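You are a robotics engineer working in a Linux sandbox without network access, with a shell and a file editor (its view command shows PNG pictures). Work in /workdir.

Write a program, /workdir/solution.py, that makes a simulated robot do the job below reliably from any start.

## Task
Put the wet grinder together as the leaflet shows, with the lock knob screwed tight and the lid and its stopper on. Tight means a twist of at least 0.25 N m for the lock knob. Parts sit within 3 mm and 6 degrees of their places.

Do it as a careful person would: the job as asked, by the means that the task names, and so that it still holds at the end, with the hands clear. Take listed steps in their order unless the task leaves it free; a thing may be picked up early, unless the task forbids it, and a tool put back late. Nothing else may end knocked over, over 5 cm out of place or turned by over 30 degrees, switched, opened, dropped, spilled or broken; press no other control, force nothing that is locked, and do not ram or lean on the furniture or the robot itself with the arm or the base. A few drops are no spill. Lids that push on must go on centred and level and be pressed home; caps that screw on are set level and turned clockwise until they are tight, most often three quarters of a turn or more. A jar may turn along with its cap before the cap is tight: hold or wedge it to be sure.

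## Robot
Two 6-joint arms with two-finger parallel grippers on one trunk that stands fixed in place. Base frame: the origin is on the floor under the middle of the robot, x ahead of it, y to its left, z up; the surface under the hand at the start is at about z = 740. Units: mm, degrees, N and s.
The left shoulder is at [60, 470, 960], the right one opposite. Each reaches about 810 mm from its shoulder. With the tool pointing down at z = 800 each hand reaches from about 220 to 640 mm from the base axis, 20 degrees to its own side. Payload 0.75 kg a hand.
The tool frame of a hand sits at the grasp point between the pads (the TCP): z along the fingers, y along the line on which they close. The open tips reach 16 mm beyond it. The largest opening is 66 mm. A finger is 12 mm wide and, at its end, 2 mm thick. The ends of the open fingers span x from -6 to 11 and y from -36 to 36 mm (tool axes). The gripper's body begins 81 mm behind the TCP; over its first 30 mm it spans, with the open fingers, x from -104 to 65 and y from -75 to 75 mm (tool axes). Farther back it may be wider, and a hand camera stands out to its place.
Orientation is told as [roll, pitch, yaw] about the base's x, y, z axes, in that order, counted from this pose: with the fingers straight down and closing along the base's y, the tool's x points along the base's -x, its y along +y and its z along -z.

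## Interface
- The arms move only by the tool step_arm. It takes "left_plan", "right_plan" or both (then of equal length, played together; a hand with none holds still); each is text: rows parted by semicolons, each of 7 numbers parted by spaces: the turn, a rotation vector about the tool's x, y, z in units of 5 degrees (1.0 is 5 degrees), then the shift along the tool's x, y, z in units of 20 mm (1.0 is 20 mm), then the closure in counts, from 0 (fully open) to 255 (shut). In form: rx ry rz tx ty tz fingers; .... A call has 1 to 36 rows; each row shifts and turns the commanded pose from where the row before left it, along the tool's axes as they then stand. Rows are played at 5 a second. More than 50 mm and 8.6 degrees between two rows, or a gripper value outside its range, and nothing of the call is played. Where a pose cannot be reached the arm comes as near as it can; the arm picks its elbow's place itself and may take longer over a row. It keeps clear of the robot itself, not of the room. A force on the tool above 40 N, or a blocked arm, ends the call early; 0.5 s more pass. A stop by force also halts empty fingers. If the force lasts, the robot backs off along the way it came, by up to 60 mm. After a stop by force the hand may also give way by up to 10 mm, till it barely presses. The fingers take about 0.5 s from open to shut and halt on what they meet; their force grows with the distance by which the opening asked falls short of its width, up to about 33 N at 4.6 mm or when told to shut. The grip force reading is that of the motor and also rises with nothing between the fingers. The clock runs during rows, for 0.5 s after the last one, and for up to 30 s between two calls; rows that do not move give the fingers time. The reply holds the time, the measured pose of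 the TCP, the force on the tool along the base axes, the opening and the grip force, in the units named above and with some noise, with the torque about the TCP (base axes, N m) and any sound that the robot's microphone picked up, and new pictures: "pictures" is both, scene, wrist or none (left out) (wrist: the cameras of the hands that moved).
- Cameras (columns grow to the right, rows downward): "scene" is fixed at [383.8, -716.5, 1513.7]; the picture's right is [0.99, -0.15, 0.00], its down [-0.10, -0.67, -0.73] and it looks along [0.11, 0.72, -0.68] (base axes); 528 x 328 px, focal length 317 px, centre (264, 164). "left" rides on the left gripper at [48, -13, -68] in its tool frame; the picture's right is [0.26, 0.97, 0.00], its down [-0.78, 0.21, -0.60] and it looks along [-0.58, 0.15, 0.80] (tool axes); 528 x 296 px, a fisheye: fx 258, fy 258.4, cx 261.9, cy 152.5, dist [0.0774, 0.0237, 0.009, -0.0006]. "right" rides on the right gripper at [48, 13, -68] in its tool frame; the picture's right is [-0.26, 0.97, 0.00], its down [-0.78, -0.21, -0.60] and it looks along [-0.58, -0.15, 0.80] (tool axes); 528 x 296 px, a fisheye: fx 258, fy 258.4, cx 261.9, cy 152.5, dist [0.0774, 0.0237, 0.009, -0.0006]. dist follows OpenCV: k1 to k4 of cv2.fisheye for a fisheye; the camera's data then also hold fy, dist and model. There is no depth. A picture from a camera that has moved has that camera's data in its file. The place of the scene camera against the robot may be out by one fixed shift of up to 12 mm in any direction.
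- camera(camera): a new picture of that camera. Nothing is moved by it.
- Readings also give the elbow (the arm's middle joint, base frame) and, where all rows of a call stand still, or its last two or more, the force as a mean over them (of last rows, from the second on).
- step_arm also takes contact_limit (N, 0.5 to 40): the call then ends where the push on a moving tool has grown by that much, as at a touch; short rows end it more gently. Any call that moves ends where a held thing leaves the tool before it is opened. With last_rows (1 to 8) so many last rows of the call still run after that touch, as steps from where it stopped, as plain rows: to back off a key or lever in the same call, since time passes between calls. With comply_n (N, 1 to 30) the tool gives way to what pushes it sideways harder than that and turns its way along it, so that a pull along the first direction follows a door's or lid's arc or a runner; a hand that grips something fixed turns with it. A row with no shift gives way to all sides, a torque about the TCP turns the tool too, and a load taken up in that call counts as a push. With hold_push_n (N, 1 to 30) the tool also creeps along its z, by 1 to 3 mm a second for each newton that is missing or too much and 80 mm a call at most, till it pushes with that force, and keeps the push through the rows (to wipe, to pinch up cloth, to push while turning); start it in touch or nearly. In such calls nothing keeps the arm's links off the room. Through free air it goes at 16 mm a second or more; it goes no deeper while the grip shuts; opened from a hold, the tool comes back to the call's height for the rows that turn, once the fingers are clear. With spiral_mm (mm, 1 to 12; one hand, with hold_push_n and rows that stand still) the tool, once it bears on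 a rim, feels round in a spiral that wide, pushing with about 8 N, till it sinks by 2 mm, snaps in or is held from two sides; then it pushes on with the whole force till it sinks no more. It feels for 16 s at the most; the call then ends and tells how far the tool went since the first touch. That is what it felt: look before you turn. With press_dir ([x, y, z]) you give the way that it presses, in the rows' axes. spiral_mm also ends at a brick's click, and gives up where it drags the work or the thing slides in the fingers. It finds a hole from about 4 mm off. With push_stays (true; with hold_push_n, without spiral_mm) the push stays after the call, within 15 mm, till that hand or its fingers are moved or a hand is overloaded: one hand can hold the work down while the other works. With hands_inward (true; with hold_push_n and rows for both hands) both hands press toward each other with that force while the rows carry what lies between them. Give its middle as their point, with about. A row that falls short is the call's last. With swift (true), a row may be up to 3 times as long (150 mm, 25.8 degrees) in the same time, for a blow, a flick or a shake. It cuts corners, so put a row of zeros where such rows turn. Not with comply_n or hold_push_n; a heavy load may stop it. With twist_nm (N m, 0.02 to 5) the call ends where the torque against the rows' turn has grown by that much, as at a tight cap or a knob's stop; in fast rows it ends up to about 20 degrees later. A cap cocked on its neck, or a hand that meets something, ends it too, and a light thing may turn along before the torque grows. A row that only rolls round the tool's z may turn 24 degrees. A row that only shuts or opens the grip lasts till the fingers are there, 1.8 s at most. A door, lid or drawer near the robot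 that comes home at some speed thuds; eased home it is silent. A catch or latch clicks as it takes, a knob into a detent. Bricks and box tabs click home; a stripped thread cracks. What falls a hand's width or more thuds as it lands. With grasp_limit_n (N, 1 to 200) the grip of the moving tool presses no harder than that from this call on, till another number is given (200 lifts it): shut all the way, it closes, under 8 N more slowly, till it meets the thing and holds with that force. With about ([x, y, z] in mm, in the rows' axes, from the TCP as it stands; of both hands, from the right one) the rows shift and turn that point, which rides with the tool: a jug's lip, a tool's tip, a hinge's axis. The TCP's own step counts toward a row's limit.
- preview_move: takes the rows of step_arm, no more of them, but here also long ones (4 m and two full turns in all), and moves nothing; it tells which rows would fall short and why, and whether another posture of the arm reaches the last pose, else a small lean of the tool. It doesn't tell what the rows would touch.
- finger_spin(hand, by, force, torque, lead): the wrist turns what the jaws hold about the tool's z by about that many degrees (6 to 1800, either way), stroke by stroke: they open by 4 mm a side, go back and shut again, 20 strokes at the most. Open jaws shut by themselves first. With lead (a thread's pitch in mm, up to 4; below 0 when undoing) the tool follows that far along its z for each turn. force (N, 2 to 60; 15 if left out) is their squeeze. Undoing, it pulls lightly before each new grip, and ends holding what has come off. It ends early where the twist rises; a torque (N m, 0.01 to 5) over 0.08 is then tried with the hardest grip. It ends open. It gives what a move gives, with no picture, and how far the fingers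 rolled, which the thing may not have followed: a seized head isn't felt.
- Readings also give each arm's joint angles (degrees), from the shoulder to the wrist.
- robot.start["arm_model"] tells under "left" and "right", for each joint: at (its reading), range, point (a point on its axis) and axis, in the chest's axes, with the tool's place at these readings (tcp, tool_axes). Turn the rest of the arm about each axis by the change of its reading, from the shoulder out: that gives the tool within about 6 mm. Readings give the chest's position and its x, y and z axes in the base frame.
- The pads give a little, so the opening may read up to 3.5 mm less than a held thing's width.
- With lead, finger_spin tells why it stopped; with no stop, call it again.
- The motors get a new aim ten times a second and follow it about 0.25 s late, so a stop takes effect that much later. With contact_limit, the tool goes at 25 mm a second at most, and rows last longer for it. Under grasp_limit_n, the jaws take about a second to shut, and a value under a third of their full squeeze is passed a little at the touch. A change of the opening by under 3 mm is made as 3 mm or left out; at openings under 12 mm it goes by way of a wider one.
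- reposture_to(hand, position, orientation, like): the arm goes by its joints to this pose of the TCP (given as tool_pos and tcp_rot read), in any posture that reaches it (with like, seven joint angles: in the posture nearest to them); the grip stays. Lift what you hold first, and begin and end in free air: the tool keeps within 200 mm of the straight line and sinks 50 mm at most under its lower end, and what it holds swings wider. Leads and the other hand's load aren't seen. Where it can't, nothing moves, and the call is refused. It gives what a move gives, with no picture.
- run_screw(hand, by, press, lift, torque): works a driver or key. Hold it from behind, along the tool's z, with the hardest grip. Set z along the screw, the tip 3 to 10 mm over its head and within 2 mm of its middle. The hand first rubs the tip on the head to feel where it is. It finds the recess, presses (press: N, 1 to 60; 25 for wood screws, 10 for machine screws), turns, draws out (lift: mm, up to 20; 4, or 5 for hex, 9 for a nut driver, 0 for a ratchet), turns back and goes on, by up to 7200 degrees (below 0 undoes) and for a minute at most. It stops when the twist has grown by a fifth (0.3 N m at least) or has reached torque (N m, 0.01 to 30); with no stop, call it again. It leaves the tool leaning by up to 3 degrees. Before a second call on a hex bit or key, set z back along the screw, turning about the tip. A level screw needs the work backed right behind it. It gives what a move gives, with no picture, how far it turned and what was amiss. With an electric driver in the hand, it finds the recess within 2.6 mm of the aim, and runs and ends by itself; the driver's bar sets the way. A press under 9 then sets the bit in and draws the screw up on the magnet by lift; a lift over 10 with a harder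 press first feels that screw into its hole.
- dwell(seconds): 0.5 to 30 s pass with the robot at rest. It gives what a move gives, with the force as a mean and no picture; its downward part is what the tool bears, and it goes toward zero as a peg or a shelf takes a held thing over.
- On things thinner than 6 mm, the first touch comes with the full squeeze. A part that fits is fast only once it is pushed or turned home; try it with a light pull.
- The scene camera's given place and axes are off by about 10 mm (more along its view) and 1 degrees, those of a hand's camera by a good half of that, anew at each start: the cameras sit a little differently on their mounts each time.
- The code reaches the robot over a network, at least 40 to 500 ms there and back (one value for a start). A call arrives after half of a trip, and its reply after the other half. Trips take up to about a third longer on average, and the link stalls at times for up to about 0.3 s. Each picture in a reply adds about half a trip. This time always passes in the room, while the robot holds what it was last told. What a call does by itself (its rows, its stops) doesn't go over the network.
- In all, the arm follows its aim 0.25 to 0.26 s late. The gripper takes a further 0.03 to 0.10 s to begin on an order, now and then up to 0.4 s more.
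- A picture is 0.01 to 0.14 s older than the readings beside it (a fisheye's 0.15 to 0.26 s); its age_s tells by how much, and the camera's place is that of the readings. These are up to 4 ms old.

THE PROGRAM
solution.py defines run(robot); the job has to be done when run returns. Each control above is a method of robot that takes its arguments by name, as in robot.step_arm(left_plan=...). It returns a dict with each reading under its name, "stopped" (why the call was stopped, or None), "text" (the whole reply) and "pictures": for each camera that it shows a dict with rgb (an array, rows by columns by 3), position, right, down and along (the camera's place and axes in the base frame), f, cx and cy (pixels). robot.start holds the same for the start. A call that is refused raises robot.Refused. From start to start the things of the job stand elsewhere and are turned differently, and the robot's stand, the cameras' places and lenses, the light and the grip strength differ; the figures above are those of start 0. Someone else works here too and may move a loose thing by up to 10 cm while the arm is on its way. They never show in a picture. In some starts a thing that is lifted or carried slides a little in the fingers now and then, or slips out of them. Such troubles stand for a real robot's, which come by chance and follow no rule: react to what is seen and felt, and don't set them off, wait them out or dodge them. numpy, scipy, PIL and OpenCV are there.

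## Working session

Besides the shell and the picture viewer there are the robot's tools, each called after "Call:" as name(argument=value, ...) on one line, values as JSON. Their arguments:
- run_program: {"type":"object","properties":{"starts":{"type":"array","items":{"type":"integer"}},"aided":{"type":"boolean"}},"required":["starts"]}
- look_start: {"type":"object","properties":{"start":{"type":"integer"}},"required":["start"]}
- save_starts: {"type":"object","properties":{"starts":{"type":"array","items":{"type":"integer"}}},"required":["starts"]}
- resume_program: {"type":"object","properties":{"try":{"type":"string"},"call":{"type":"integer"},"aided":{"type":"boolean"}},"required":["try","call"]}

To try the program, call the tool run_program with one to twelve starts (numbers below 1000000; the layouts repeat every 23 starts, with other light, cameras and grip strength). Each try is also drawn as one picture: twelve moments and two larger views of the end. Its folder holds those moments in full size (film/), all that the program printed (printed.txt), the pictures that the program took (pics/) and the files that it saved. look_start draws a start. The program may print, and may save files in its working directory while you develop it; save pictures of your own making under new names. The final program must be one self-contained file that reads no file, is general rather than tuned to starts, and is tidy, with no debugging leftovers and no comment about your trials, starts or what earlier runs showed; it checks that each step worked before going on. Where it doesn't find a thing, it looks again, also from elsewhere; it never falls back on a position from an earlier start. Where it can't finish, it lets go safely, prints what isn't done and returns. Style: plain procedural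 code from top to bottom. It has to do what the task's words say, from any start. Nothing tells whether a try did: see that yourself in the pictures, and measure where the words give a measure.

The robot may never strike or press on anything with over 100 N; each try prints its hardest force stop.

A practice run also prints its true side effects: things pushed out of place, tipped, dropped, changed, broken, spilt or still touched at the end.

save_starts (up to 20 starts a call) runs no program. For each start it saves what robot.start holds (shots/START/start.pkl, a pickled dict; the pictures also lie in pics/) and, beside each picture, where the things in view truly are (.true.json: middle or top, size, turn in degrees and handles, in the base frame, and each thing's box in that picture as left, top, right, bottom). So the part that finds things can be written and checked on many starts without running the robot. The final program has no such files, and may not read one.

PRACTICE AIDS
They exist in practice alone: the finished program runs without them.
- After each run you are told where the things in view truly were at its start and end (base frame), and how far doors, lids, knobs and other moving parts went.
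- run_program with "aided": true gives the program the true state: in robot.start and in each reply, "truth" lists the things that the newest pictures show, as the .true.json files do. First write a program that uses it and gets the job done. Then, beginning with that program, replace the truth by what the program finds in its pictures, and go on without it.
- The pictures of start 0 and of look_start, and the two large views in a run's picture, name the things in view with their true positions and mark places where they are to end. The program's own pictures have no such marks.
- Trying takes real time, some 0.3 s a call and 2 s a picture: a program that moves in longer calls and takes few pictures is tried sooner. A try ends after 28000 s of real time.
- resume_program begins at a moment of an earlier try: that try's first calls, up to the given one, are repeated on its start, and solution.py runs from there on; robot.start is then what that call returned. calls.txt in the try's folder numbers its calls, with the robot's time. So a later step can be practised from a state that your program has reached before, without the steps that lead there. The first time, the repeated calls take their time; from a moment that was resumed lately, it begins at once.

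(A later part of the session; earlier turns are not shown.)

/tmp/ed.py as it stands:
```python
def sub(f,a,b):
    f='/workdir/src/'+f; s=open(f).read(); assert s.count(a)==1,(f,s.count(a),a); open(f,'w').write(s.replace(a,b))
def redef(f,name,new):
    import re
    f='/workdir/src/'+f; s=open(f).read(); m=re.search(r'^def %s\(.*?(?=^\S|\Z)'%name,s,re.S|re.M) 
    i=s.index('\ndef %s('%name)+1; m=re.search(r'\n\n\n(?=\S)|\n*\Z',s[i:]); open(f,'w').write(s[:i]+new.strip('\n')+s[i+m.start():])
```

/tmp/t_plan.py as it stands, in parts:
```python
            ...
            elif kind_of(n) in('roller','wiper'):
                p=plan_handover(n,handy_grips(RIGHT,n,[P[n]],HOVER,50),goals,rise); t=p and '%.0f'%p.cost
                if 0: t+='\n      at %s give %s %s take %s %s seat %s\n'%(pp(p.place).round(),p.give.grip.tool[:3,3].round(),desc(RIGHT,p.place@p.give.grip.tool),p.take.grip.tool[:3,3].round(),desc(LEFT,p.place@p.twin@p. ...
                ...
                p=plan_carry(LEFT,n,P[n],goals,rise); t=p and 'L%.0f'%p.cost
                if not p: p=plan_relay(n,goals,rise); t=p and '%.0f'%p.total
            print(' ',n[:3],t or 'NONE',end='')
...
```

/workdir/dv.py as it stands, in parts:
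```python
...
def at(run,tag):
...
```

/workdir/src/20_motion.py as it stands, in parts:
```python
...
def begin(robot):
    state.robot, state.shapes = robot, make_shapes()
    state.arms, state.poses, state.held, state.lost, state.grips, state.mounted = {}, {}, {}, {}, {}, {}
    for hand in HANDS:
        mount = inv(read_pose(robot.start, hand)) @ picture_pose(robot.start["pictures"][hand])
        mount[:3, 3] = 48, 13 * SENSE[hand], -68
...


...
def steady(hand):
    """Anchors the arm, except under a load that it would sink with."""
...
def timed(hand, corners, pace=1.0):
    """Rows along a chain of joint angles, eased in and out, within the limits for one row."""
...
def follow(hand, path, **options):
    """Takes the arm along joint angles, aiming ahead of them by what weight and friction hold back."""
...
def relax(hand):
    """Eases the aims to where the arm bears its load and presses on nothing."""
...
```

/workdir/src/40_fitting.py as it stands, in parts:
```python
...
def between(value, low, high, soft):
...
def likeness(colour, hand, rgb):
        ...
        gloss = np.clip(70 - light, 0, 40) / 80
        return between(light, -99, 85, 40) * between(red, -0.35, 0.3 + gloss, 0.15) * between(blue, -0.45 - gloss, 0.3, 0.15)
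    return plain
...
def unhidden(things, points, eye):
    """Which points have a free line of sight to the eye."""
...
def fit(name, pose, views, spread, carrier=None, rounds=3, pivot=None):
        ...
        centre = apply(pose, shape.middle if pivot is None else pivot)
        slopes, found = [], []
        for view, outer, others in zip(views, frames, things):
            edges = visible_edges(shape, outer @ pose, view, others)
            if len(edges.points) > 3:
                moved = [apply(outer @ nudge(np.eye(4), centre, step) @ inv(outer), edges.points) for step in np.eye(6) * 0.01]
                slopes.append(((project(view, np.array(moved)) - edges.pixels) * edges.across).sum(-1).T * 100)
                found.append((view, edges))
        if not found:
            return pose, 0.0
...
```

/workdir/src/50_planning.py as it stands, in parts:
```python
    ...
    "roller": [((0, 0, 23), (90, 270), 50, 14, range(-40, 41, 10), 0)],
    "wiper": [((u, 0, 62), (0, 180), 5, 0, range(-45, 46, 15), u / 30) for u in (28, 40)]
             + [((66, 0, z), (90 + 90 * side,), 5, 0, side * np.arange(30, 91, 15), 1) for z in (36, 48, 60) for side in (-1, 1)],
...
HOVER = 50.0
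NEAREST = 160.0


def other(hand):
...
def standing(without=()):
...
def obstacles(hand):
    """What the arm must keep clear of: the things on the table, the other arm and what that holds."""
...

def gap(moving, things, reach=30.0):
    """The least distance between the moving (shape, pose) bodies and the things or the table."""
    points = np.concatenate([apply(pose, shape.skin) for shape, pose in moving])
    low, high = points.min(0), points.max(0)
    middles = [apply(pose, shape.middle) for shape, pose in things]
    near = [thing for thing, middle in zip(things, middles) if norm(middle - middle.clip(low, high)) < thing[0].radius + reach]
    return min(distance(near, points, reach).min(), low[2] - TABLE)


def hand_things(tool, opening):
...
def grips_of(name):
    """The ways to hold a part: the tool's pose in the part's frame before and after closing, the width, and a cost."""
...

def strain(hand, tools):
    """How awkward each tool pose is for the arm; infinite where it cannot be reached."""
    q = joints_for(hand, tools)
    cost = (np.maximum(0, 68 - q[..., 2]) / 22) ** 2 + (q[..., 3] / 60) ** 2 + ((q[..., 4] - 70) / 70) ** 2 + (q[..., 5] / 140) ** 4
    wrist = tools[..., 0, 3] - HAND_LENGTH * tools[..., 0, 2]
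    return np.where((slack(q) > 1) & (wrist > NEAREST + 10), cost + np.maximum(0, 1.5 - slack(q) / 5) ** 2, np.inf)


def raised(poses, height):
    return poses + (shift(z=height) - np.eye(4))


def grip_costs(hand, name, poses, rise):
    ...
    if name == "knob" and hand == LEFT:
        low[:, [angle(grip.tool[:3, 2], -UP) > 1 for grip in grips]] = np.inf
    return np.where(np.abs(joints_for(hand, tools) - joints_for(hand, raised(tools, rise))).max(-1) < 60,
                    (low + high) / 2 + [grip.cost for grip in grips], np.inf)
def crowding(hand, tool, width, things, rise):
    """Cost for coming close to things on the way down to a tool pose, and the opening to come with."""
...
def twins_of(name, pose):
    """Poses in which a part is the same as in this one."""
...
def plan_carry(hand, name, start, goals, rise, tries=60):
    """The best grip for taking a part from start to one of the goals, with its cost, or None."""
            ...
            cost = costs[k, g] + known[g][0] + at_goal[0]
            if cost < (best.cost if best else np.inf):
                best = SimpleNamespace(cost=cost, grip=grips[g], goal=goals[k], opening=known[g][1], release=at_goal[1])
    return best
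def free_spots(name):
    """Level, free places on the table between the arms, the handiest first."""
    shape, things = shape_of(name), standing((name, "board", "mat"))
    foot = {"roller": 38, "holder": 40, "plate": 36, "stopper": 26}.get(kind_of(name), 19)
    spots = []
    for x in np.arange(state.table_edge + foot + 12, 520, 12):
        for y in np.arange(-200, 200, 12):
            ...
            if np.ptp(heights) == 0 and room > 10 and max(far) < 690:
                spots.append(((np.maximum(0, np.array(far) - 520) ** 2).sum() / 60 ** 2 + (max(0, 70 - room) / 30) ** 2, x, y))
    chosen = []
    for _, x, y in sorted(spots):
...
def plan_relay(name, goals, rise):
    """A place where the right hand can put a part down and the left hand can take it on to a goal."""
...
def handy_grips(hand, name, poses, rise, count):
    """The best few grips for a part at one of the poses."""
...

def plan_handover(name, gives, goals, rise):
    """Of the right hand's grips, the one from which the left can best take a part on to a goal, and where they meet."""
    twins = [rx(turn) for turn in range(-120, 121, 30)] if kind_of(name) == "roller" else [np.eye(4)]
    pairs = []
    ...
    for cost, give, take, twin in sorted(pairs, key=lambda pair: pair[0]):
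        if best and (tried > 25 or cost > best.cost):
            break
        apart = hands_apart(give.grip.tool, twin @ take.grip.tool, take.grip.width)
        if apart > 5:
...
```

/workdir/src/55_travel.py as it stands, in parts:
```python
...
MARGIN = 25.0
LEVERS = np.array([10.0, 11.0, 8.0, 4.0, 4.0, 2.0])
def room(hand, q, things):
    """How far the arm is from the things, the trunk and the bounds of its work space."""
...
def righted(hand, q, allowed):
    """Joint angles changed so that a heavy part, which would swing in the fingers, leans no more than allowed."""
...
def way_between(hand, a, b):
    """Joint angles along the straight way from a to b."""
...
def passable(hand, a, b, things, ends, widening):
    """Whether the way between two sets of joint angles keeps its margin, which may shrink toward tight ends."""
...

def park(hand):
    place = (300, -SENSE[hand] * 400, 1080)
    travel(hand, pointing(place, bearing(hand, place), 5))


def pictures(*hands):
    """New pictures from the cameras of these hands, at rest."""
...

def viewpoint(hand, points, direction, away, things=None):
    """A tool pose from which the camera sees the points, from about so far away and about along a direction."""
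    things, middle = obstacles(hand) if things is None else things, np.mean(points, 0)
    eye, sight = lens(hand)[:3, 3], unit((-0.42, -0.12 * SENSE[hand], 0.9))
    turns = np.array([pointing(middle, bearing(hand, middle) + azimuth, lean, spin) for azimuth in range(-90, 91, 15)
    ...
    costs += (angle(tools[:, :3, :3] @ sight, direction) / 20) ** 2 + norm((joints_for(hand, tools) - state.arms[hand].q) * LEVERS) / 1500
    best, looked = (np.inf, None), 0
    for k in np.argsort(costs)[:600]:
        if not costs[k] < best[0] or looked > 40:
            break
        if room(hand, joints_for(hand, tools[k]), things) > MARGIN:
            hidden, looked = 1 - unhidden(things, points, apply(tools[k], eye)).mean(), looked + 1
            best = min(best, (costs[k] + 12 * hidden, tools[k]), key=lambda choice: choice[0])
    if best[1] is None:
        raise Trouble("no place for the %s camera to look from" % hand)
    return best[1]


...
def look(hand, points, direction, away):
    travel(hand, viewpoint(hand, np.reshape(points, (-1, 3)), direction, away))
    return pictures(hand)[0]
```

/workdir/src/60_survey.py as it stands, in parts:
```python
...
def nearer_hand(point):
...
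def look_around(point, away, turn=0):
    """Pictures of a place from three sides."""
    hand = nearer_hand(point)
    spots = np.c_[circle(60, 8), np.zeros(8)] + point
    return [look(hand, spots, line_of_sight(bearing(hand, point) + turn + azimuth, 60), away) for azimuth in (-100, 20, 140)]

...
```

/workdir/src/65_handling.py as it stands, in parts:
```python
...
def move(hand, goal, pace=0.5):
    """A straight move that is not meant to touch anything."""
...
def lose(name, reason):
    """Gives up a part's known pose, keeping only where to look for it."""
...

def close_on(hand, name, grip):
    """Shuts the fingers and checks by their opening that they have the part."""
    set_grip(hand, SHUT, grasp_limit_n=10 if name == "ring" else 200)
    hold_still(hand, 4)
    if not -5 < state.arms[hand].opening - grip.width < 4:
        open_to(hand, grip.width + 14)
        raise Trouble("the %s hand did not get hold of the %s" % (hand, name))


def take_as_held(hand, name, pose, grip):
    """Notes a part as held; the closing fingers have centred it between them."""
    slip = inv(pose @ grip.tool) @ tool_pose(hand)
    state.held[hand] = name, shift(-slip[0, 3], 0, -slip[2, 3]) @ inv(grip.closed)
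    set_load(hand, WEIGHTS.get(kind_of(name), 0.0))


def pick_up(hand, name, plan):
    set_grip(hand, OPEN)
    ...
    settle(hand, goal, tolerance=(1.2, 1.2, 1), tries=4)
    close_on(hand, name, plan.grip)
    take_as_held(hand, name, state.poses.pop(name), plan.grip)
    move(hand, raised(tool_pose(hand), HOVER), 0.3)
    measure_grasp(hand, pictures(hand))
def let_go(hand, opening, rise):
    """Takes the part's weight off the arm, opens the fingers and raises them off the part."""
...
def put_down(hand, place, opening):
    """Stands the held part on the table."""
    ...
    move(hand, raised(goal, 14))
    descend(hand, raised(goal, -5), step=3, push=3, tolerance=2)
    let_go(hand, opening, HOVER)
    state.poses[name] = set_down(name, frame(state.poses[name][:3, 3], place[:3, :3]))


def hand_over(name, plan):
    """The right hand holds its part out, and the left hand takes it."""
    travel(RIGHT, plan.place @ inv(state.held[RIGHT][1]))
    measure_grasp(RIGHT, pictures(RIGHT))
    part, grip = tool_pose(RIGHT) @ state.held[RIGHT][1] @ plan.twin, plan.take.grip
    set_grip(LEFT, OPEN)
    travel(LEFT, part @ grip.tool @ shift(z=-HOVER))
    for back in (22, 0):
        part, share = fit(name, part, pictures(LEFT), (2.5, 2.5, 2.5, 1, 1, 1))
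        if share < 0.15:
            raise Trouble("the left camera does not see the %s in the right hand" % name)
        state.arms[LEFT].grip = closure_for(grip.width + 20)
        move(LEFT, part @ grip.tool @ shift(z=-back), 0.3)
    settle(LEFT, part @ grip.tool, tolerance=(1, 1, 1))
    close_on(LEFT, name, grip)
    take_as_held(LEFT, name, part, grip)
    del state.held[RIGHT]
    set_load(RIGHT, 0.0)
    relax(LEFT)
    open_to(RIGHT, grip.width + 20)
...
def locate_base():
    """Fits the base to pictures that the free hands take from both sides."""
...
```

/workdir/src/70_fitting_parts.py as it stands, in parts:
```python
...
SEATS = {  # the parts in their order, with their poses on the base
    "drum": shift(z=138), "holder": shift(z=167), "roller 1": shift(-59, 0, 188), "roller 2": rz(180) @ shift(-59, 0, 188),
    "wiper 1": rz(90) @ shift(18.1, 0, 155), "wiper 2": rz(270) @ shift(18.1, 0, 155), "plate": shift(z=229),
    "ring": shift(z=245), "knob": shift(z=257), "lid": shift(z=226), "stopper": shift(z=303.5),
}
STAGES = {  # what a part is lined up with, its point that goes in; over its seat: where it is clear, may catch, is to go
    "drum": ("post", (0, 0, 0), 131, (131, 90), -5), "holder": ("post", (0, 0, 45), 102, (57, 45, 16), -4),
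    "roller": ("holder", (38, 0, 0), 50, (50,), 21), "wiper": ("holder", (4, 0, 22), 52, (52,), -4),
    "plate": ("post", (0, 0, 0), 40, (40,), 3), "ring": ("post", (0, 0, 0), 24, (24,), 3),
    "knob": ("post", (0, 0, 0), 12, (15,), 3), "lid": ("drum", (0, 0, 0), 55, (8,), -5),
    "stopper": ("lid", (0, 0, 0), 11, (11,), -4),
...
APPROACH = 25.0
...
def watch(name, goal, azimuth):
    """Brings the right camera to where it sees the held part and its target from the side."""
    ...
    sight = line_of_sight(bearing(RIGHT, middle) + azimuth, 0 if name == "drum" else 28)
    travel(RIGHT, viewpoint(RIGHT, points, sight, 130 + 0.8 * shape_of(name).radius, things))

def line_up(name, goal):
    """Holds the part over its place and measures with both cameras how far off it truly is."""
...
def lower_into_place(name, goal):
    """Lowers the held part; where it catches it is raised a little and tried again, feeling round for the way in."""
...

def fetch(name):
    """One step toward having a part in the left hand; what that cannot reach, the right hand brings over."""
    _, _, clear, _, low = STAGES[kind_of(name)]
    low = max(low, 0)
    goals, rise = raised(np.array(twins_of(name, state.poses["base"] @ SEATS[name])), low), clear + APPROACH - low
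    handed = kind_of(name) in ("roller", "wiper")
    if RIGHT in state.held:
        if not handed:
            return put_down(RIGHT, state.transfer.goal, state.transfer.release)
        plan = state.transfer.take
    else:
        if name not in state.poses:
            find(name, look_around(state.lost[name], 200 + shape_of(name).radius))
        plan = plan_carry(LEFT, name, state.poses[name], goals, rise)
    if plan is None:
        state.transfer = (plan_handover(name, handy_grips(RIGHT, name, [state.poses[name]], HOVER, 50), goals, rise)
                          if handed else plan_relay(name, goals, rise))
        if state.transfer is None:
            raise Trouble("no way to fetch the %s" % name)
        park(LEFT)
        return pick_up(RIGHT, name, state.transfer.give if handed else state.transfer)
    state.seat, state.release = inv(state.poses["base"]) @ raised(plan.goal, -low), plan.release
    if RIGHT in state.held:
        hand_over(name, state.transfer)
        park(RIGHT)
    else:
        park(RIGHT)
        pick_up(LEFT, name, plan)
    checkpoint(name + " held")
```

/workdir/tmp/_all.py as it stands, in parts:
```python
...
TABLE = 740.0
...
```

```bash
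cd /workdir; cp -r src tmp/src_027; cat > /tmp/e.py <<'E'
exec(open('/tmp/ed.py').read())
sub('40_fitting.py','between(light, -99, 85, 40)','between(light, -99, 120, 60)')
sub('20_motion.py','''    state.arms, state.poses, state.held, state.lost, state.grips, state.mounted = {}, {}, {}, {}, {}, {}
''','''    state.arms, state.poses, state.held, state.lost, state.grips, state.mounted = {}, {}, {}, {}, {}, {}
    state.random, state.tried, state.relayed, state.origins = np.random.default_rng(1), [], set(), {}
''')
sub('50_planning.py','for u in (28, 40)]','for u in (35, 45)]')
sub('50_planning.py','NEAREST = 160.0\n','NEAREST = 160.0\nSTAND = (190.0, 845.0)  # the arms keep out of the space that is both behind this x and under this z\n')
redef('50_planning.py','gap','''
def gap(moving, things, reach=30.0):
    """The least distance between the moving (shape, pose) bodies and the things, the table or the robot's stand."""
    points = np.concatenate([apply(pose, shape.skin) for shape, pose in moving])
    low, high = points.min(0), points.max(0)
    middles = [apply(pose, shape.middle) for shape, pose in things]
    near = [thing for thing, middle in zip(things, middles) if norm(middle - middle.clip(low, high)) < thing[0].radius + reach]
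    return min(distance(near, points, reach).min(), low[2] - TABLE, (points[:, ::2] - STAND).max(1).min())
''')
redef('50_planning.py','strain','''
def strain(hand, tools):
    """How awkward each tool pose is for the arm; infinite where it cannot be reached."""
    q = joints_for(hand, tools)
    cost = (np.maximum(0, 68 - q[..., 2]) / 22) ** 2 + (q[..., 3] / 60) ** 2 + ((q[..., 4] - 70) / 70) ** 2 + (q[..., 5] / 140) ** 4
    cost += (np.maximum(0, 34 - q[..., 2]) / 4) ** 2 + np.maximum(0, 1.5 - slack(q) / 5) ** 2
    for failed in state.tried:
        cost += 6 * (norm(tools[..., :3, 3] - failed[:3, 3]) < 25) * (np.abs(tools - failed)[..., :3, :3].max((-1, -2)) < 0.3)
    wrist = tools[..., 0, 3] - HAND_LENGTH * tools[..., 0, 2]
    return np.where((slack(q) > 1) & (wrist > NEAREST + 10), cost, np.inf)
''')
sub('50_planning.py','''        low[:, [angle(grip.tool[:3, 2], -UP) > 1 for grip in grips]] = np.inf
''','''        low[:, [angle(grip.tool[:3, 2], -UP) > 1 for grip in grips]] += 6
''')
sub('50_planning.py','''    foot = {"roller": 38, "holder": 40, "plate": 36, "stopper": 26}.get(kind_of(name), 19)
''','''    foot = norm(shape.skin[:, :2]).max() + 4
''')
sub('50_planning.py',"np.arange(state.table_edge + foot + 12, 520, 12)","np.arange(max(state.table_edge + 12, STAND[0] + 40) + foot, 520, 12)")
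sub('50_planning.py','''                spots.append(((np.maximum(0, np.array(far) - 520) ** 2).sum() / 60 ** 2 + (max(0, 70 - room) / 30) ** 2, x, y))
''','''                cost = (np.maximum(0, np.array(far) - 520) ** 2).sum() / 60 ** 2 + (max(0, 70 - room) / 30) ** 2
                spots.append((cost + (max(0, 300 - x) / 30) ** 2, x, y))
''')
redef('55_travel.py','route','''
def route(hand, goal, widening, count):
    """Corners of a free way to these joint angles, or None; count places are tried as corners."""
    start, things = state.arms[hand].q, obstacles(hand)
    ends = [(start, max(room(hand, start, things), -3)), (goal, room(hand, goal, things))]
    if ends[1][1] < 1:
        return None
    if passable(hand, start, goal, things, ends, widening):
        return [start, goal]
    nodes = []
    for q in (start, goal):
        tool = true_tool(hand, q)
        nodes += [joints_for(hand, pose) for z in (30, 70, 130, 200) for pose in (raised(tool, z), tool @ shift(z=-z))]
        nodes += [q - (0, up, out, 0, 0, 0) for up, out in ((8, 0), (20, 0), (35, 0), (20, -15), (40, -30))]
    for share, width in state.random.uniform((-0.2, 0.2), (1.2, 1.3), (count, 2)):
        nodes.append(start + np.clip(share, 0, 1) * (goal - start) + width * state.random.normal((0, -18, 5, 0, 0, 0), (15, 14, 18, 12, 20, 15)))
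    nodes = [righted(hand, q, 1) for q in nodes]
    nodes = [start, goal] + [q for q in nodes if slack(q) > 1 and room(hand, q, things) > min(MARGIN, ends[0][1], ends[1][1])]
    lengths, checked = norm((np.array(nodes)[:, None] - nodes) * LEVERS), set()
    lengths += 40 + count * (lengths / 400) ** 2
    while len(checked) < 1.5 * count:
        before = dijkstra(lengths, indices=1, return_predecessors=True)[1]
        if before[0] < 0:
            break
        chain = [0]
        while chain[-1] != 1:
            chain.append(before[chain[-1]])
        for a, b in zip(chain, chain[1:]):
            if (a, b) not in checked:
                checked.add((a, b))
                if not passable(hand, nodes[a], nodes[b], things, ends, widening):
                    lengths[a, b] = lengths[b, a] = np.inf
                    break
        else:
            return [nodes[k] for k in chain]
    return None
''')
redef('55_travel.py','travel','''
def travel(hand, *poses):
    """Takes the tool to the first of the poses to which there is a free way."""
    arm, goals = state.arms[hand], [joints_for(hand, pose) for pose in poses]
    steady(hand)
    for (widening, count), goal in product(((0.08, 90), (0.01, 90), (0.01, 400)), goals):
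        corners = slack(goal) >= 0 and route(hand, goal, widening, count)
        if corners:
            way = np.concatenate([way_between(hand, a, b) for a, b in zip(corners, corners[1:])])
            if follow(hand, timed(hand, way, 0.6 if arm.load else 1))["stopped"] or np.abs(arm.q - goal).max() > 6:
                relax(hand)
                state.tried.append(true_tool(hand, goal))
                raise Trouble("the %s arm was stopped on its way" % hand)
            return
    state.tried += poses
    raise Trouble("no free way for the %s arm" % hand)
''')
redef('55_travel.py','park','''
def park(hand):
    place = (300, -SENSE[hand] * 400, 1080)
    if norm(tool_pose(hand)[:3, 3] - place) > 20:
        travel(hand, pointing(place, bearing(hand, place), 5))
''')
sub('55_travel.py','''def viewpoint(hand, points, direction, away, things=None):
    """A tool pose from which the camera sees the points, from about so far away and about along a direction."""''','''def viewpoints(hand, points, direction, away, things):
    """The best tool poses from which the camera sees the points, from about so far away and about along a direction."""''')
sub('55_travel.py',"    things, middle = obstacles(hand) if things is None else things, np.mean(points, 0)\n    eye, sight = lens(hand)[:3, 3], unit((-0.42, -0.12 * SENSE[hand], 0.9))",
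"    middle, eye, sight = np.mean(points, 0), lens(hand)[:3, 3], unit((-0.42, -0.12 * SENSE[hand], 0.9))")
sub('55_travel.py','''    best, looked = (np.inf, None), 0
    for k in np.argsort(costs)[:600]:
        if not costs[k] < best[0] or looked > 40:
            break
        if room(hand, joints_for(hand, tools[k]), things) > MARGIN:
            hidden, looked = 1 - unhidden(things, points, apply(tools[k], eye)).mean(), looked + 1
            best = min(best, (costs[k] + 12 * hidden, tools[k]), key=lambda choice: choice[0])
    if best[1] is None:
        raise Trouble("no place for the %s camera to look from" % hand)
    return best[1]
''','''    found = []
    for k in np.argsort(costs)[:1500]:
        if np.isinf(costs[k]) or len(found) > 40 or (len(found) > 3 and costs[k] > min(found)[0]):
            break
        if room(hand, joints_for(hand, tools[k]), things) > MARGIN:
            found.append((costs[k] + 12 * (1 - unhidden(things, points, apply(tools[k], eye)).mean()), k))
    return [tools[k] for _, k in sorted(found)[:4]]
''')
sub('55_travel.py',"    travel(hand, viewpoint(hand, np.reshape(points, (-1, 3)), direction, away))","    travel(hand, *viewpoints(hand, points, direction, away, obstacles(hand)))")
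sub('70_fitting_parts.py',"travel(RIGHT, viewpoint(RIGHT,","travel(RIGHT, *viewpoints(RIGHT,")
sub('60_survey.py','''    hand = nearer_hand(point)
''','''    hand = nearer_hand(point)
    park(other(hand))
''')
E
python3 /tmp/e.py; cat > /tmp/a.py <<'E'
exec(open('/workdir/dv.py').read())
def fix(): state.random,state.tried,state.relayed,state.origins=np.random.default_rng(1),[],set(),{}
L=at('027_start29','trouble 200'); fix()
goal=joints_for(RIGHT,raised(state.transfer.goal@inv(state.held[RIGHT][1]),HOVER))
for w,c in ((0.08,90),(0.01,90),(0.01,400)):
    t=time.time(); r=[route(RIGHT,goal,w,c) for _ in range(5)]; print(w,c,[x and len(x) for x in r],(time.time()-t)/5)
L=at('027_start33','trouble 762'); fix()
travel=lambda h,*p:globals().update(G=[joints_for(h,x) for x in p])
for az in (40,-40):
  watch('wiper 1',state.poses['base']@state.seat,az)
  for w,c in ((0.08,90),(0.01,90),(0.01,400)):
    t=time.time(); r=[route(RIGHT,g,w,c) for g in G]; print(w,c,[x and len(x) for x in r],(time.time()-t)/4)
E
OMP_NUM_THREADS=1 python3 /tmp/a.py
```

```text
0.08 90 [5, None, None, None, None] 0.7450870513916016
0.01 90 [4, 3, 4, None, None] 0.6395817756652832
0.01 400 [5, 5, 7, 5, 5] 1.3399136066436768
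0.08 90 [2, 2, 2, 2] 0.007696926593780518
0.01 90 [2, 2, 2, 2] 0.007454514503479004
0.01 400 [2, 2, 2, 2] 0.007531464099884033
0.08 90 [None, 4, None, 4] 0.2140253186225891
0.01 90 [None, 3, 5, 3] 0.19657844305038452
0.01 400 [5, 5, 7, 5] 0.35637134313583374
```

```bash
cd /workdir; cat > /tmp/e.py <<'E'
exec(open('/tmp/ed.py').read())
redef('65_handling.py','close_on','''
def close_on(hand, name, grip):
    """Shuts the fingers and checks by their opening that they have the part."""
    set_grip(hand, SHUT, grasp_limit_n=10 if name == "ring" else 200)
    hold_still(hand, 4)
    if not -5 < state.arms[hand].opening - grip.width < 4:
        open_to(hand, grip.width + 14)
        state.tried.append(tool_pose(hand))
        raise Trouble("the %s hand did not get hold of the %s" % (hand, name))


def check_arrival(hand, goal, allowed):
    if norm(offset(hand, goal, (0, 0, 0))[:3]) > allowed:
        relax(hand)
        state.tried.append(goal)
        raise Trouble("the %s hand was held up short of its goal" % hand)
''')
sub('65_handling.py','''    close_on(hand, name, plan.grip)
    take_as_held(hand, name, state.poses.pop(name), plan.grip)
''','''    check_arrival(hand, goal, 6)
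    close_on(hand, name, plan.grip)
    state.origins[hand] = state.poses.pop(name)
    take_as_held(hand, name, state.origins[hand], plan.grip)
''')
sub('65_handling.py','''    descend(hand, raised(goal, -5), step=3, push=3, tolerance=2)
    let_go(hand, opening, HOVER)
    state.poses[name] = set_down(name, frame(state.poses[name][:3, 3], place[:3, :3]))
''','''    descend(hand, raised(goal, -5), step=3, push=3, tolerance=2)
    check_arrival(hand, goal, 10)
    let_go(hand, opening, HOVER)
    state.poses[name] = set_down(name, frame(state.poses[name][:3, 3], place[:3, :3]))


def put_aside(hand):
    """Stands the held part where it came from, or wherever else the hand can put it."""
    name, grasp = state.held[hand]
    places = [set_down(name, shift(x, y) @ rz(turn)) for x, y in free_spots(name) for turn in range(0, 360, 30)]
    places = np.array(([state.origins[hand]] if hand in state.origins else []) + places).reshape(-1, 4, 4)
    tools = places @ inv(grasp)
    costs = strain(hand, tools) + strain(hand, raised(tools, HOVER)) + 5 * (np.arange(len(places)) > 0)
    for k in np.argsort(costs)[:min(60, np.isfinite(costs).sum())]:
        cost, opening = crowding(hand, tools[k], state.arms[hand].opening, standing(), HOVER)
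        if np.isfinite(cost):
            return put_down(hand, places[k], opening)
    raise Trouble("no place to put the %s down" % name)
''')
sub('65_handling.py','''    take_as_held(LEFT, name, part, grip)
    del state.held[RIGHT]
''','''    take_as_held(LEFT, name, part, grip)
    del state.held[RIGHT]
    state.origins.clear()
''')
sub('65_handling.py','''    settle(LEFT, part @ grip.tool, tolerance=(1, 1, 1))
''','''    settle(LEFT, part @ grip.tool, tolerance=(1, 1, 1))
    check_arrival(LEFT, part @ grip.tool, 6)
''')
redef('70_fitting_parts.py','fetch','''
def fetch(name):
    """One step toward having a part in the left hand; what that cannot reach well, the right hand brings over."""
    _, _, clear, _, low = STAGES[kind_of(name)]
    low = max(low, 0)
    goals, rise = raised(np.array(twins_of(name, state.poses["base"] @ SEATS[name])), low), clear + APPROACH - low
    handed = kind_of(name) in ("roller", "wiper")
    if RIGHT in state.held:
        if not handed:
            state.relayed.add(name)
            return put_down(RIGHT, state.transfer.goal, state.transfer.release)
        plan = state.transfer.take
    else:
        if name not in state.poses:
            find(name, look_around(state.lost[name], 200 + shape_of(name).radius))
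        plan = plan_carry(LEFT, name, state.poses[name], goals, rise)
        if plan is None or (plan.cost > 8 and name not in state.relayed and name not in ("drum", "lid")):
            state.transfer = (plan_handover if handed else plan_relay)(name, goals, rise)
            if state.transfer and (plan is None or state.transfer.total < plan.cost + 4):
                park(LEFT)
                return pick_up(RIGHT, name, state.transfer.give if handed else state.transfer)
        if plan is None:
            lose(name, "no way to fetch the %s" % name)
    state.seat, state.release = inv(state.poses["base"]) @ raised(plan.goal, -low), plan.release
    if RIGHT in state.held:
        hand_over(name, state.transfer)
        park(RIGHT)
    else:
        park(RIGHT)
        pick_up(LEFT, name, plan)
    checkpoint(name + " held")
''')
sub('50_planning.py','''def plan_handover(name, gives, goals, rise):
    """Of the right hand's grips, the one from which the left can best take a part on to a goal, and where they meet."""
''','''def plan_handover(name, goals, rise):
    """The right hand's grip from which the left can best take a part on to a goal, and where they meet."""
    gives = handy_grips(RIGHT, name, [state.poses[name]], HOVER, 50)
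''')
sub('50_planning.py','cost > best.cost):\n            break\n        apart','cost > best.total):\n            break\n        apart')
sub('50_planning.py','''            if cost < (best.cost if best else np.inf):
                best = SimpleNamespace(cost=cost, give''','''            if cost < (best.total if best else np.inf):
                best = SimpleNamespace(total=cost, give''')
E
python3 /tmp/e.py; cat > src/80_job.py <<'E'
# ---------------------------------------------------------------- the lock knob

STROKE = 140.0
PITCH = 1.25
TWIST = 0.5  # N m at the wrist, whose own friction takes about 0.13 of it


def roll_wrist(to, pace, **options):
    """Rolls the left wrist to an angle; lower angles are clockwise from above."""
    arm = state.arms[LEFT]
    aims = np.linspace(arm.aim, np.r_[arm.aim[:5], to], int(abs(to - arm.aim[5]) / pace) + 2)[1:]
    stopped = play({LEFT: aims}, **options)["stopped"]
    if stopped:
        anchor(LEFT)
    return stopped


def over_knob(height):
    return pointing(state.poses["knob"][:3, 3] + (0, 0, 24 + height), heading(tool_pose(LEFT)[:3, 1]) - 90, 0)


def regrip_knob():
    """Rolls the open left hand back and takes hold of the knob on the stud."""
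    miss = offset(LEFT, over_knob(0), (0, 0, 0))
    if norm(miss[:3]) > 6 or norm(miss[3:]) > 6:
        set_grip(LEFT, OPEN)
        if abs(miss[2]) < 25:
            move(LEFT, raised(tool_pose(LEFT), 35), 0.4)
        place = over_knob(30)[:3, 3]
        travel(LEFT, pointing(place, bearing(LEFT, place), 0))
        pose, share = fit("knob", state.poses["knob"], pictures(LEFT), (4, 4, 2, 0.7, 0.7, 30))
        if share < 0.12:
            del state.mounted["knob"]
            lose("knob", "the knob has left the stud")
        state.poses["knob"] = pose
        move(LEFT, over_knob(0), 0.3)
    if roll_wrist(STROKE, 22):
        raise Trouble("the left wrist could not roll back")
    pose, share = fit("knob", state.poses["knob"], pictures(LEFT), (2, 2, 1, 0.3, 0.3, 10))
    if share > 0.2:
        state.poses["knob"] = pose
    settle(LEFT, over_knob(0), tolerance=(1.2, 1.2, 1.5), tries=4)
    close_on(LEFT, "knob", grips_of("knob")[0])


def tighten():
    """Leans the wrist clockwise by small steps; tells whether the knob has taken the full twist."""
    arm = state.arms[LEFT]
    for _ in range(12):
        step = np.clip(5 * (TWIST + 0.05 - arm.torque[2]), 0.6, 2.2)
        play({LEFT: [arm.aim - (0, 0, 0, 0, 0, step)] * 2})
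        print("      q6 %.1f lag %.1f torque %.2f" % (arm.q[5], arm.q[5] - arm.aim[5], arm.torque[2]))
        if arm.torque[2] >= TWIST:
            return True
    return False


def screw_down():
    """Turns the knob on the stud clockwise, stroke by stroke, till it is tight."""
    arm, seat = state.arms[LEFT], state.poses["base"] @ state.mounted["knob"]
    park(RIGHT)
    for _ in range(18):
        if arm.grip != SHUT:
            regrip_knob()
        start, height = arm.q[5], (state.poses["knob"] - seat)[2, 3]
        if height > 5 and push_of(LEFT) < 2:
            step_toward(LEFT, raised(tool_pose(LEFT), -2), (0, 0, 0), (1.5, 1.5, 0.7))
        stopped = start > 10 - STROKE and roll_wrist(-STROKE, 10, twist_nm=0.35)
        tight = (stopped or arm.torque[2] > 0.35) and arm.opening > 30 and tighten()
        print("   [%d] knob %.1f high, turned %.0f, push %.1f torque %.2f" % (state.robot.n, height, start - arm.q[5], push_of(LEFT), arm.torque[2]))
        state.poses["knob"] = shift(z=PITCH * (arm.q[5] - start) / 360) @ state.poses["knob"] @ rz(arm.q[5] - start)
        open_to(LEFT, 56)
        if tight:
            move(LEFT, raised(tool_pose(LEFT), HOVER), 0.4)
            if height > 7:
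                raise Trouble("the knob jams too high up")
            return
    raise Trouble("the knob does not get tight")


# ---------------------------------------------------------------- the job

def check_seat(name):
    """Looks whether a part sits in its place; a roller's stone shows against the drum's only if it hangs too high."""
    seat, views = state.poses["base"] @ state.mounted[name], pictures(LEFT)
    pose, share = fit(name, seat, views, (2, 2, 6, 2, 2, 3))
    if share > 0.25 and (pose - seat)[2, 3] > 7:
        del state.mounted[name]
        state.poses[name] = pose
        raise Trouble("the %s sits too high" % name)
    if share < 0.12 and kind_of(name) != "roller":
        del state.mounted[name]
        lose(name, "the %s is not in its place" % name)


def put_on(name):
    """Puts the part that the left hand holds in its place."""
    goal = line_up(name, state.poses["base"] @ state.seat)
    checkpoint(name + " lined up")
    lower_into_place(name, goal)
    if name in ("lid", "stopper"):
        press(LEFT, 23)
    state.mounted[name] = state.seat
    if name == "knob":
        knob = tool_pose(LEFT) @ state.held[LEFT][1]
        if angle(tool_pose(LEFT)[:3, 2], -UP) > 6:
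            let_go(LEFT, state.release, HOVER)
        state.held.clear()
        state.poses[name] = frame(knob[:3, 3]) @ rz(heading(knob[:3, 0]))
    else:
        let_go(LEFT, state.release, HOVER)
        note("base", state.poses["base"])
        check_seat(name)


def mount(name):
    for _ in range(8):
        if "base" in state.lost:
            locate_base()
        if name in state.mounted:
            return screw_down() if name == "knob" else None
        if LEFT in state.held:
            put_on(name)
        else:
            fetch(name)
    raise Trouble("the %s does not get into the left hand" % name)


def recover():
    """Brings both hands to rest, draws the empty ones back and raises what is held clear of the grinder."""
    for hand in sorted(HANDS, key=lambda hand: hand in state.held):
        steady(hand)
        hold_still(hand, 4)
        if hand in state.held:
            name, grasp = state.held[hand]
            x, y, z = (tool_pose(hand) @ grasp - state.poses["base"] @ SEATS[name])[:3, 3]
            rise = STAGES[kind_of(name)][2] + APPROACH - z if np.hypot(x, y) < 15 else 30
            if 0 < rise and z < 200:
                glide(hand, raised(tool_pose(hand), rise), 0.3)
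        elif room(hand, state.arms[hand].q, obstacles(hand)) < MARGIN:
            open_to(hand, state.arms[hand].opening + 8)
            glide(hand, tool_pose(hand) @ shift(z=-40), 0.4)


def persist(step, *arguments):
    """Does a step, going on from wherever a trouble has left it; after the same trouble twice it takes a new grip."""
    troubles = []
    while True:
        try:
            if troubles:
                recover()
                for hand, (name, _) in list(state.held.items()):
                    if troubles.count(troubles[-1]) == 2 and kind_of(name) != "wiper":
                        park(other(hand))
                        put_aside(hand)
            return step(*arguments)
        except (Trouble, state.robot.Refused) as trouble:
            print("Trouble: %s." % trouble)
            checkpoint("trouble %d" % state.robot.n)
            troubles.append(str(trouble).translate(dict.fromkeys(b"0123456789")))
            if len(troubles) > 11 or troubles.count(troubles[-1]) > (1 if "not found" in troubles[-1] else 4):
                raise Trouble(trouble) from trouble


def clear_hands():
    """Puts down whatever is still held and takes both hands away from the table."""
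    for hand in sorted(HANDS, key=lambda hand: hand in state.held):
        if hand in state.held:
            put_aside(hand)
        park(hand)


def work():
    left = [name for name in SEATS if name not in state.mounted]
    try:
        if "base" not in state.poses:
            persist(take_stock)
            checkpoint("stock")
        if not state.mounted and not state.held:
            persist(bring_base_near)
            checkpoint("base")
        while left:
            persist(mount, left[0])
            checkpoint(left.pop(0) + " on")
        persist(clear_hands)
        print("DONE")
    except Trouble:
        print("Not done: %s." % ", ".join(left))
        try:
            persist(lambda: (recover(), clear_hands()))
        except Trouble:
            print("The hands could not be cleared.")
E
python3 - <<'E'
s=open('/tmp/t_plan.py').read()
s=s.replace("plan_handover(n,handy_grips(RIGHT,n,[P[n]],HOVER,50),goals,rise); t=p and '%.0f'%p.cost","plan_handover(n,goals,rise); t=p and '%.0f'%p.total")
s=s.replace("if not p: p=plan_relay(n,goals,rise); t=p and '%.0f'%p.total","if not p or p.cost>8: q=plan_relay(n,goals,rise); t=(t or '')+(q and '/%.0f'%q.total or '/NONE')")
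open('/tmp/t_plan.py','w').write(s)
E
ls tmp/poses_*; (OMP_NUM_THREADS=1 python3 /tmp/t_plan.py all 0 1 2 3 4 5 6 7 8 9 10 11 > tmp/p1.txt 2>&1 &  OMP_NUM_THREADS=1 python3 /tmp/t_plan.py all 12 13 14 15 16 17 18 19 20 21 > tmp/p2.txt 2>&1; wait); sleep 20; cat tmp/p1.txt tmp/p2.txt
```

```text
tmp/poses_0.pkl
tmp/poses_1.pkl
tmp/poses_10.pkl
tmp/poses_11.pkl
tmp/poses_12.pkl
tmp/poses_13.pkl
tmp/poses_14.pkl
tmp/poses_15.pkl
tmp/poses_16.pkl
tmp/poses_17.pkl
tmp/poses_18.pkl
tmp/poses_19.pkl
tmp/poses_2.pkl
tmp/poses_20.pkl
tmp/poses_21.pkl
tmp/poses_23.pkl
tmp/poses_3.pkl
tmp/poses_4.pkl
tmp/poses_5.pkl
tmp/poses_6.pkl
tmp/poses_7.pkl
tmp/poses_8.pkl
tmp/poses_9.pkl
S 0 d 580->496   dru 3  hol /5  rol 3  rol 3  wip 7  wip 7  pla /1  rin /8  kno /3  lid 1  sto /1 11s
S 1 d 593->499   dru 3  hol /7  rol 3  rol 4  wip 7  wip 7  pla /4  rin /13  kno /2  lid 1  sto /1 10s
S 2 d 552->499   dru 3  hol /5  rol 2  rol 4  wip 7  wip 8  pla /5  rin /2  kno /4  lid 1  sto /4 11s
S 3 d 563->498   dru 3  hol /11  rol 3  rol 3  wip 7  wip 8  pla /4  rin /2  kno /1  lid 1  sto /1 8s
S 4 d 588->499   dru 3  hol /9  rol 3  rol 3  wip 7  wip 8  pla /2  rin /7  kno /2  lid 1  sto /1 8s
S 5 d 583->493   dru 3  hol /4  rol 3  rol 3  wip 7  wip 8  pla /2  rin /3  kno /2  lid 2  sto /1 8s
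S 6 d 555->495   dru 3  hol /NONE  rol 3  rol 2  wip 7  wip 8  pla /2  rin /2  kno /2  lid 1  sto /2 10s
S 7 d 574->499   dru 3  hol /5  rol 3  rol 3  wip 7  wip 8  pla /1  rin /2  kno /3  lid 1  sto /2 10s
S 8 d 588->498   dru 3  hol /26  rol 4  rol 3  wip 7  wip 7  pla /1  rin /2  kno /6  lid 1  sto /1 8s
S 9 d 562->491   dru 3  hol /8  rol 3  rol 3  wip 7  wip 8  pla /1  rin /2  kno /4  lid 1  sto /1 10s
S 10 d 563->491   dru 3  hol /2  rol 3  rol 4  wip 7  wip 8  pla /5  rin /8  kno /6  lid 2  sto /1 8s
S 11 d 591->496   dru 3  hol /2  rol 3  rol 4  wip 7  wip 7  pla /4  rin /6  kno /5  lid 1  sto /2 9s
S 12 d 590->495   dru 3  hol /6  rol 3  rol 4  wip 7  wip 7  pla /4  rin /2  kno /6  lid 2  sto /2 10s
S 13 d 610->499   dru 3  hol /3  rol 3  rol 3  wip 7  wip 8  pla /8  rin /1  kno /5  lid 2  sto /2 10s
S 14 d 540->492   dru 3  hol /1  rol 3  rol 3  wip 7  wip 8  pla /4  rin /7  kno /4  lid 1  sto /2 8s
S 15 d 569->491   dru 3  hol /2  rol 3  rol 3  wip 7  wip 8  pla /12  rin /7  kno /11  lid 1  sto /1 9s
S 16 d 641->500   dru 3  hol /3  rol 2  rol 4  wip 8  wip 8  pla /6  rin /8  kno /9  lid 1  sto /4 11s
S 17 d 577->491   dru 3  hol /3  rol 4  rol 2  wip 8  wip 7  pla /2  rin /6  kno /1  lid 1  sto /1 8s
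S 18 d 669->491   dru 3  hol /2  rol 3  rol 3  wip 7  wip 7  pla /7  rin /2  kno /7  lid 1  sto /2 11s
S 19 d 567->495   dru 3  hol /8  rol 2  rol 4  wip 7  wip 8  pla /1  rin /5  kno /2  lid 1  sto /1 9s
S 20 d 605->492   dru 3  hol /7  rol 3  rol 3  wip 7  wip 7  pla /1  rin /4  kno /3  lid 1  sto /1 9s
S 21 d 541->512   dru 3  hol /NONE  rol 4  rol 3  wip 8  wip 8  pla /3  rin /4  kno /10  lid 1  sto /3 11s
```

```bash
cd /workdir; ls; wc -l src/*; cat mk.py; cat /tmp/fresh.py; cat /tmp/resume.py
```

```text
build.sh
cal.py
dv.py
errfit.py
geo.py
kba.py
lg.sh
lib0.py
mk.py
pics
runs
sfm.py
shots
solution.py
src
start0
t_cal.py
tmp
tools.py
   183 src/10_kinematics.py
   274 src/20_motion.py
   198 src/25_shapes.py
    63 src/30_camera.py
   138 src/35_calibration.py
   172 src/40_fitting.py
   151 src/45_finding.py
   253 src/50_planning.py
   135 src/55_travel.py
   104 src/60_survey.py
   202 src/65_handling.py
   129 src/70_fitting_parts.py
   192 src/80_job.py
    38 src/dev.py
  2232 total
"mk.py [run tag]: build solution.py with dev hooks; with a run and a checkpoint tag, embed that state for resume_program"
import sys,glob,pickle,zlib,base64,ast
src=''.join(open(f).read() for f in sorted(glob.glob('/workdir/src/[0-9]*.py')))+open('/workdir/src/dev.py').read()
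if len(sys.argv)>2:
    f=open(glob.glob('/workdir/runs/%s/log.pkl'%sys.argv[1])[0],'rb'); ck=None
    while True:
        try: n,k=pickle.load(f)
        except Exception: break
        if n=='checkpoint' and k['tag']==sys.argv[2]: ck=k
    st=ck['state']
    import numpy as np
    for a in st['arms'].values():
        for key,v in (('load',0.0),('bias',np.zeros((2,6))),('anchored',True)):
            if not hasattr(a,key): setattr(a,key,v)
    src+='RESUME=%r\n'%base64.b64encode(zlib.compress(pickle.dumps((ck['n'],st)))).decode(); print('call',ck['n'])
src+=open('/tmp/main.py').read(); ast.parse(src); open('/workdir/solution.py','w').write(src)
def run(robot):
    begin(Spy(robot)); tracing(); work()
def run(robot):
    restore(robot); tracing(); work()
```

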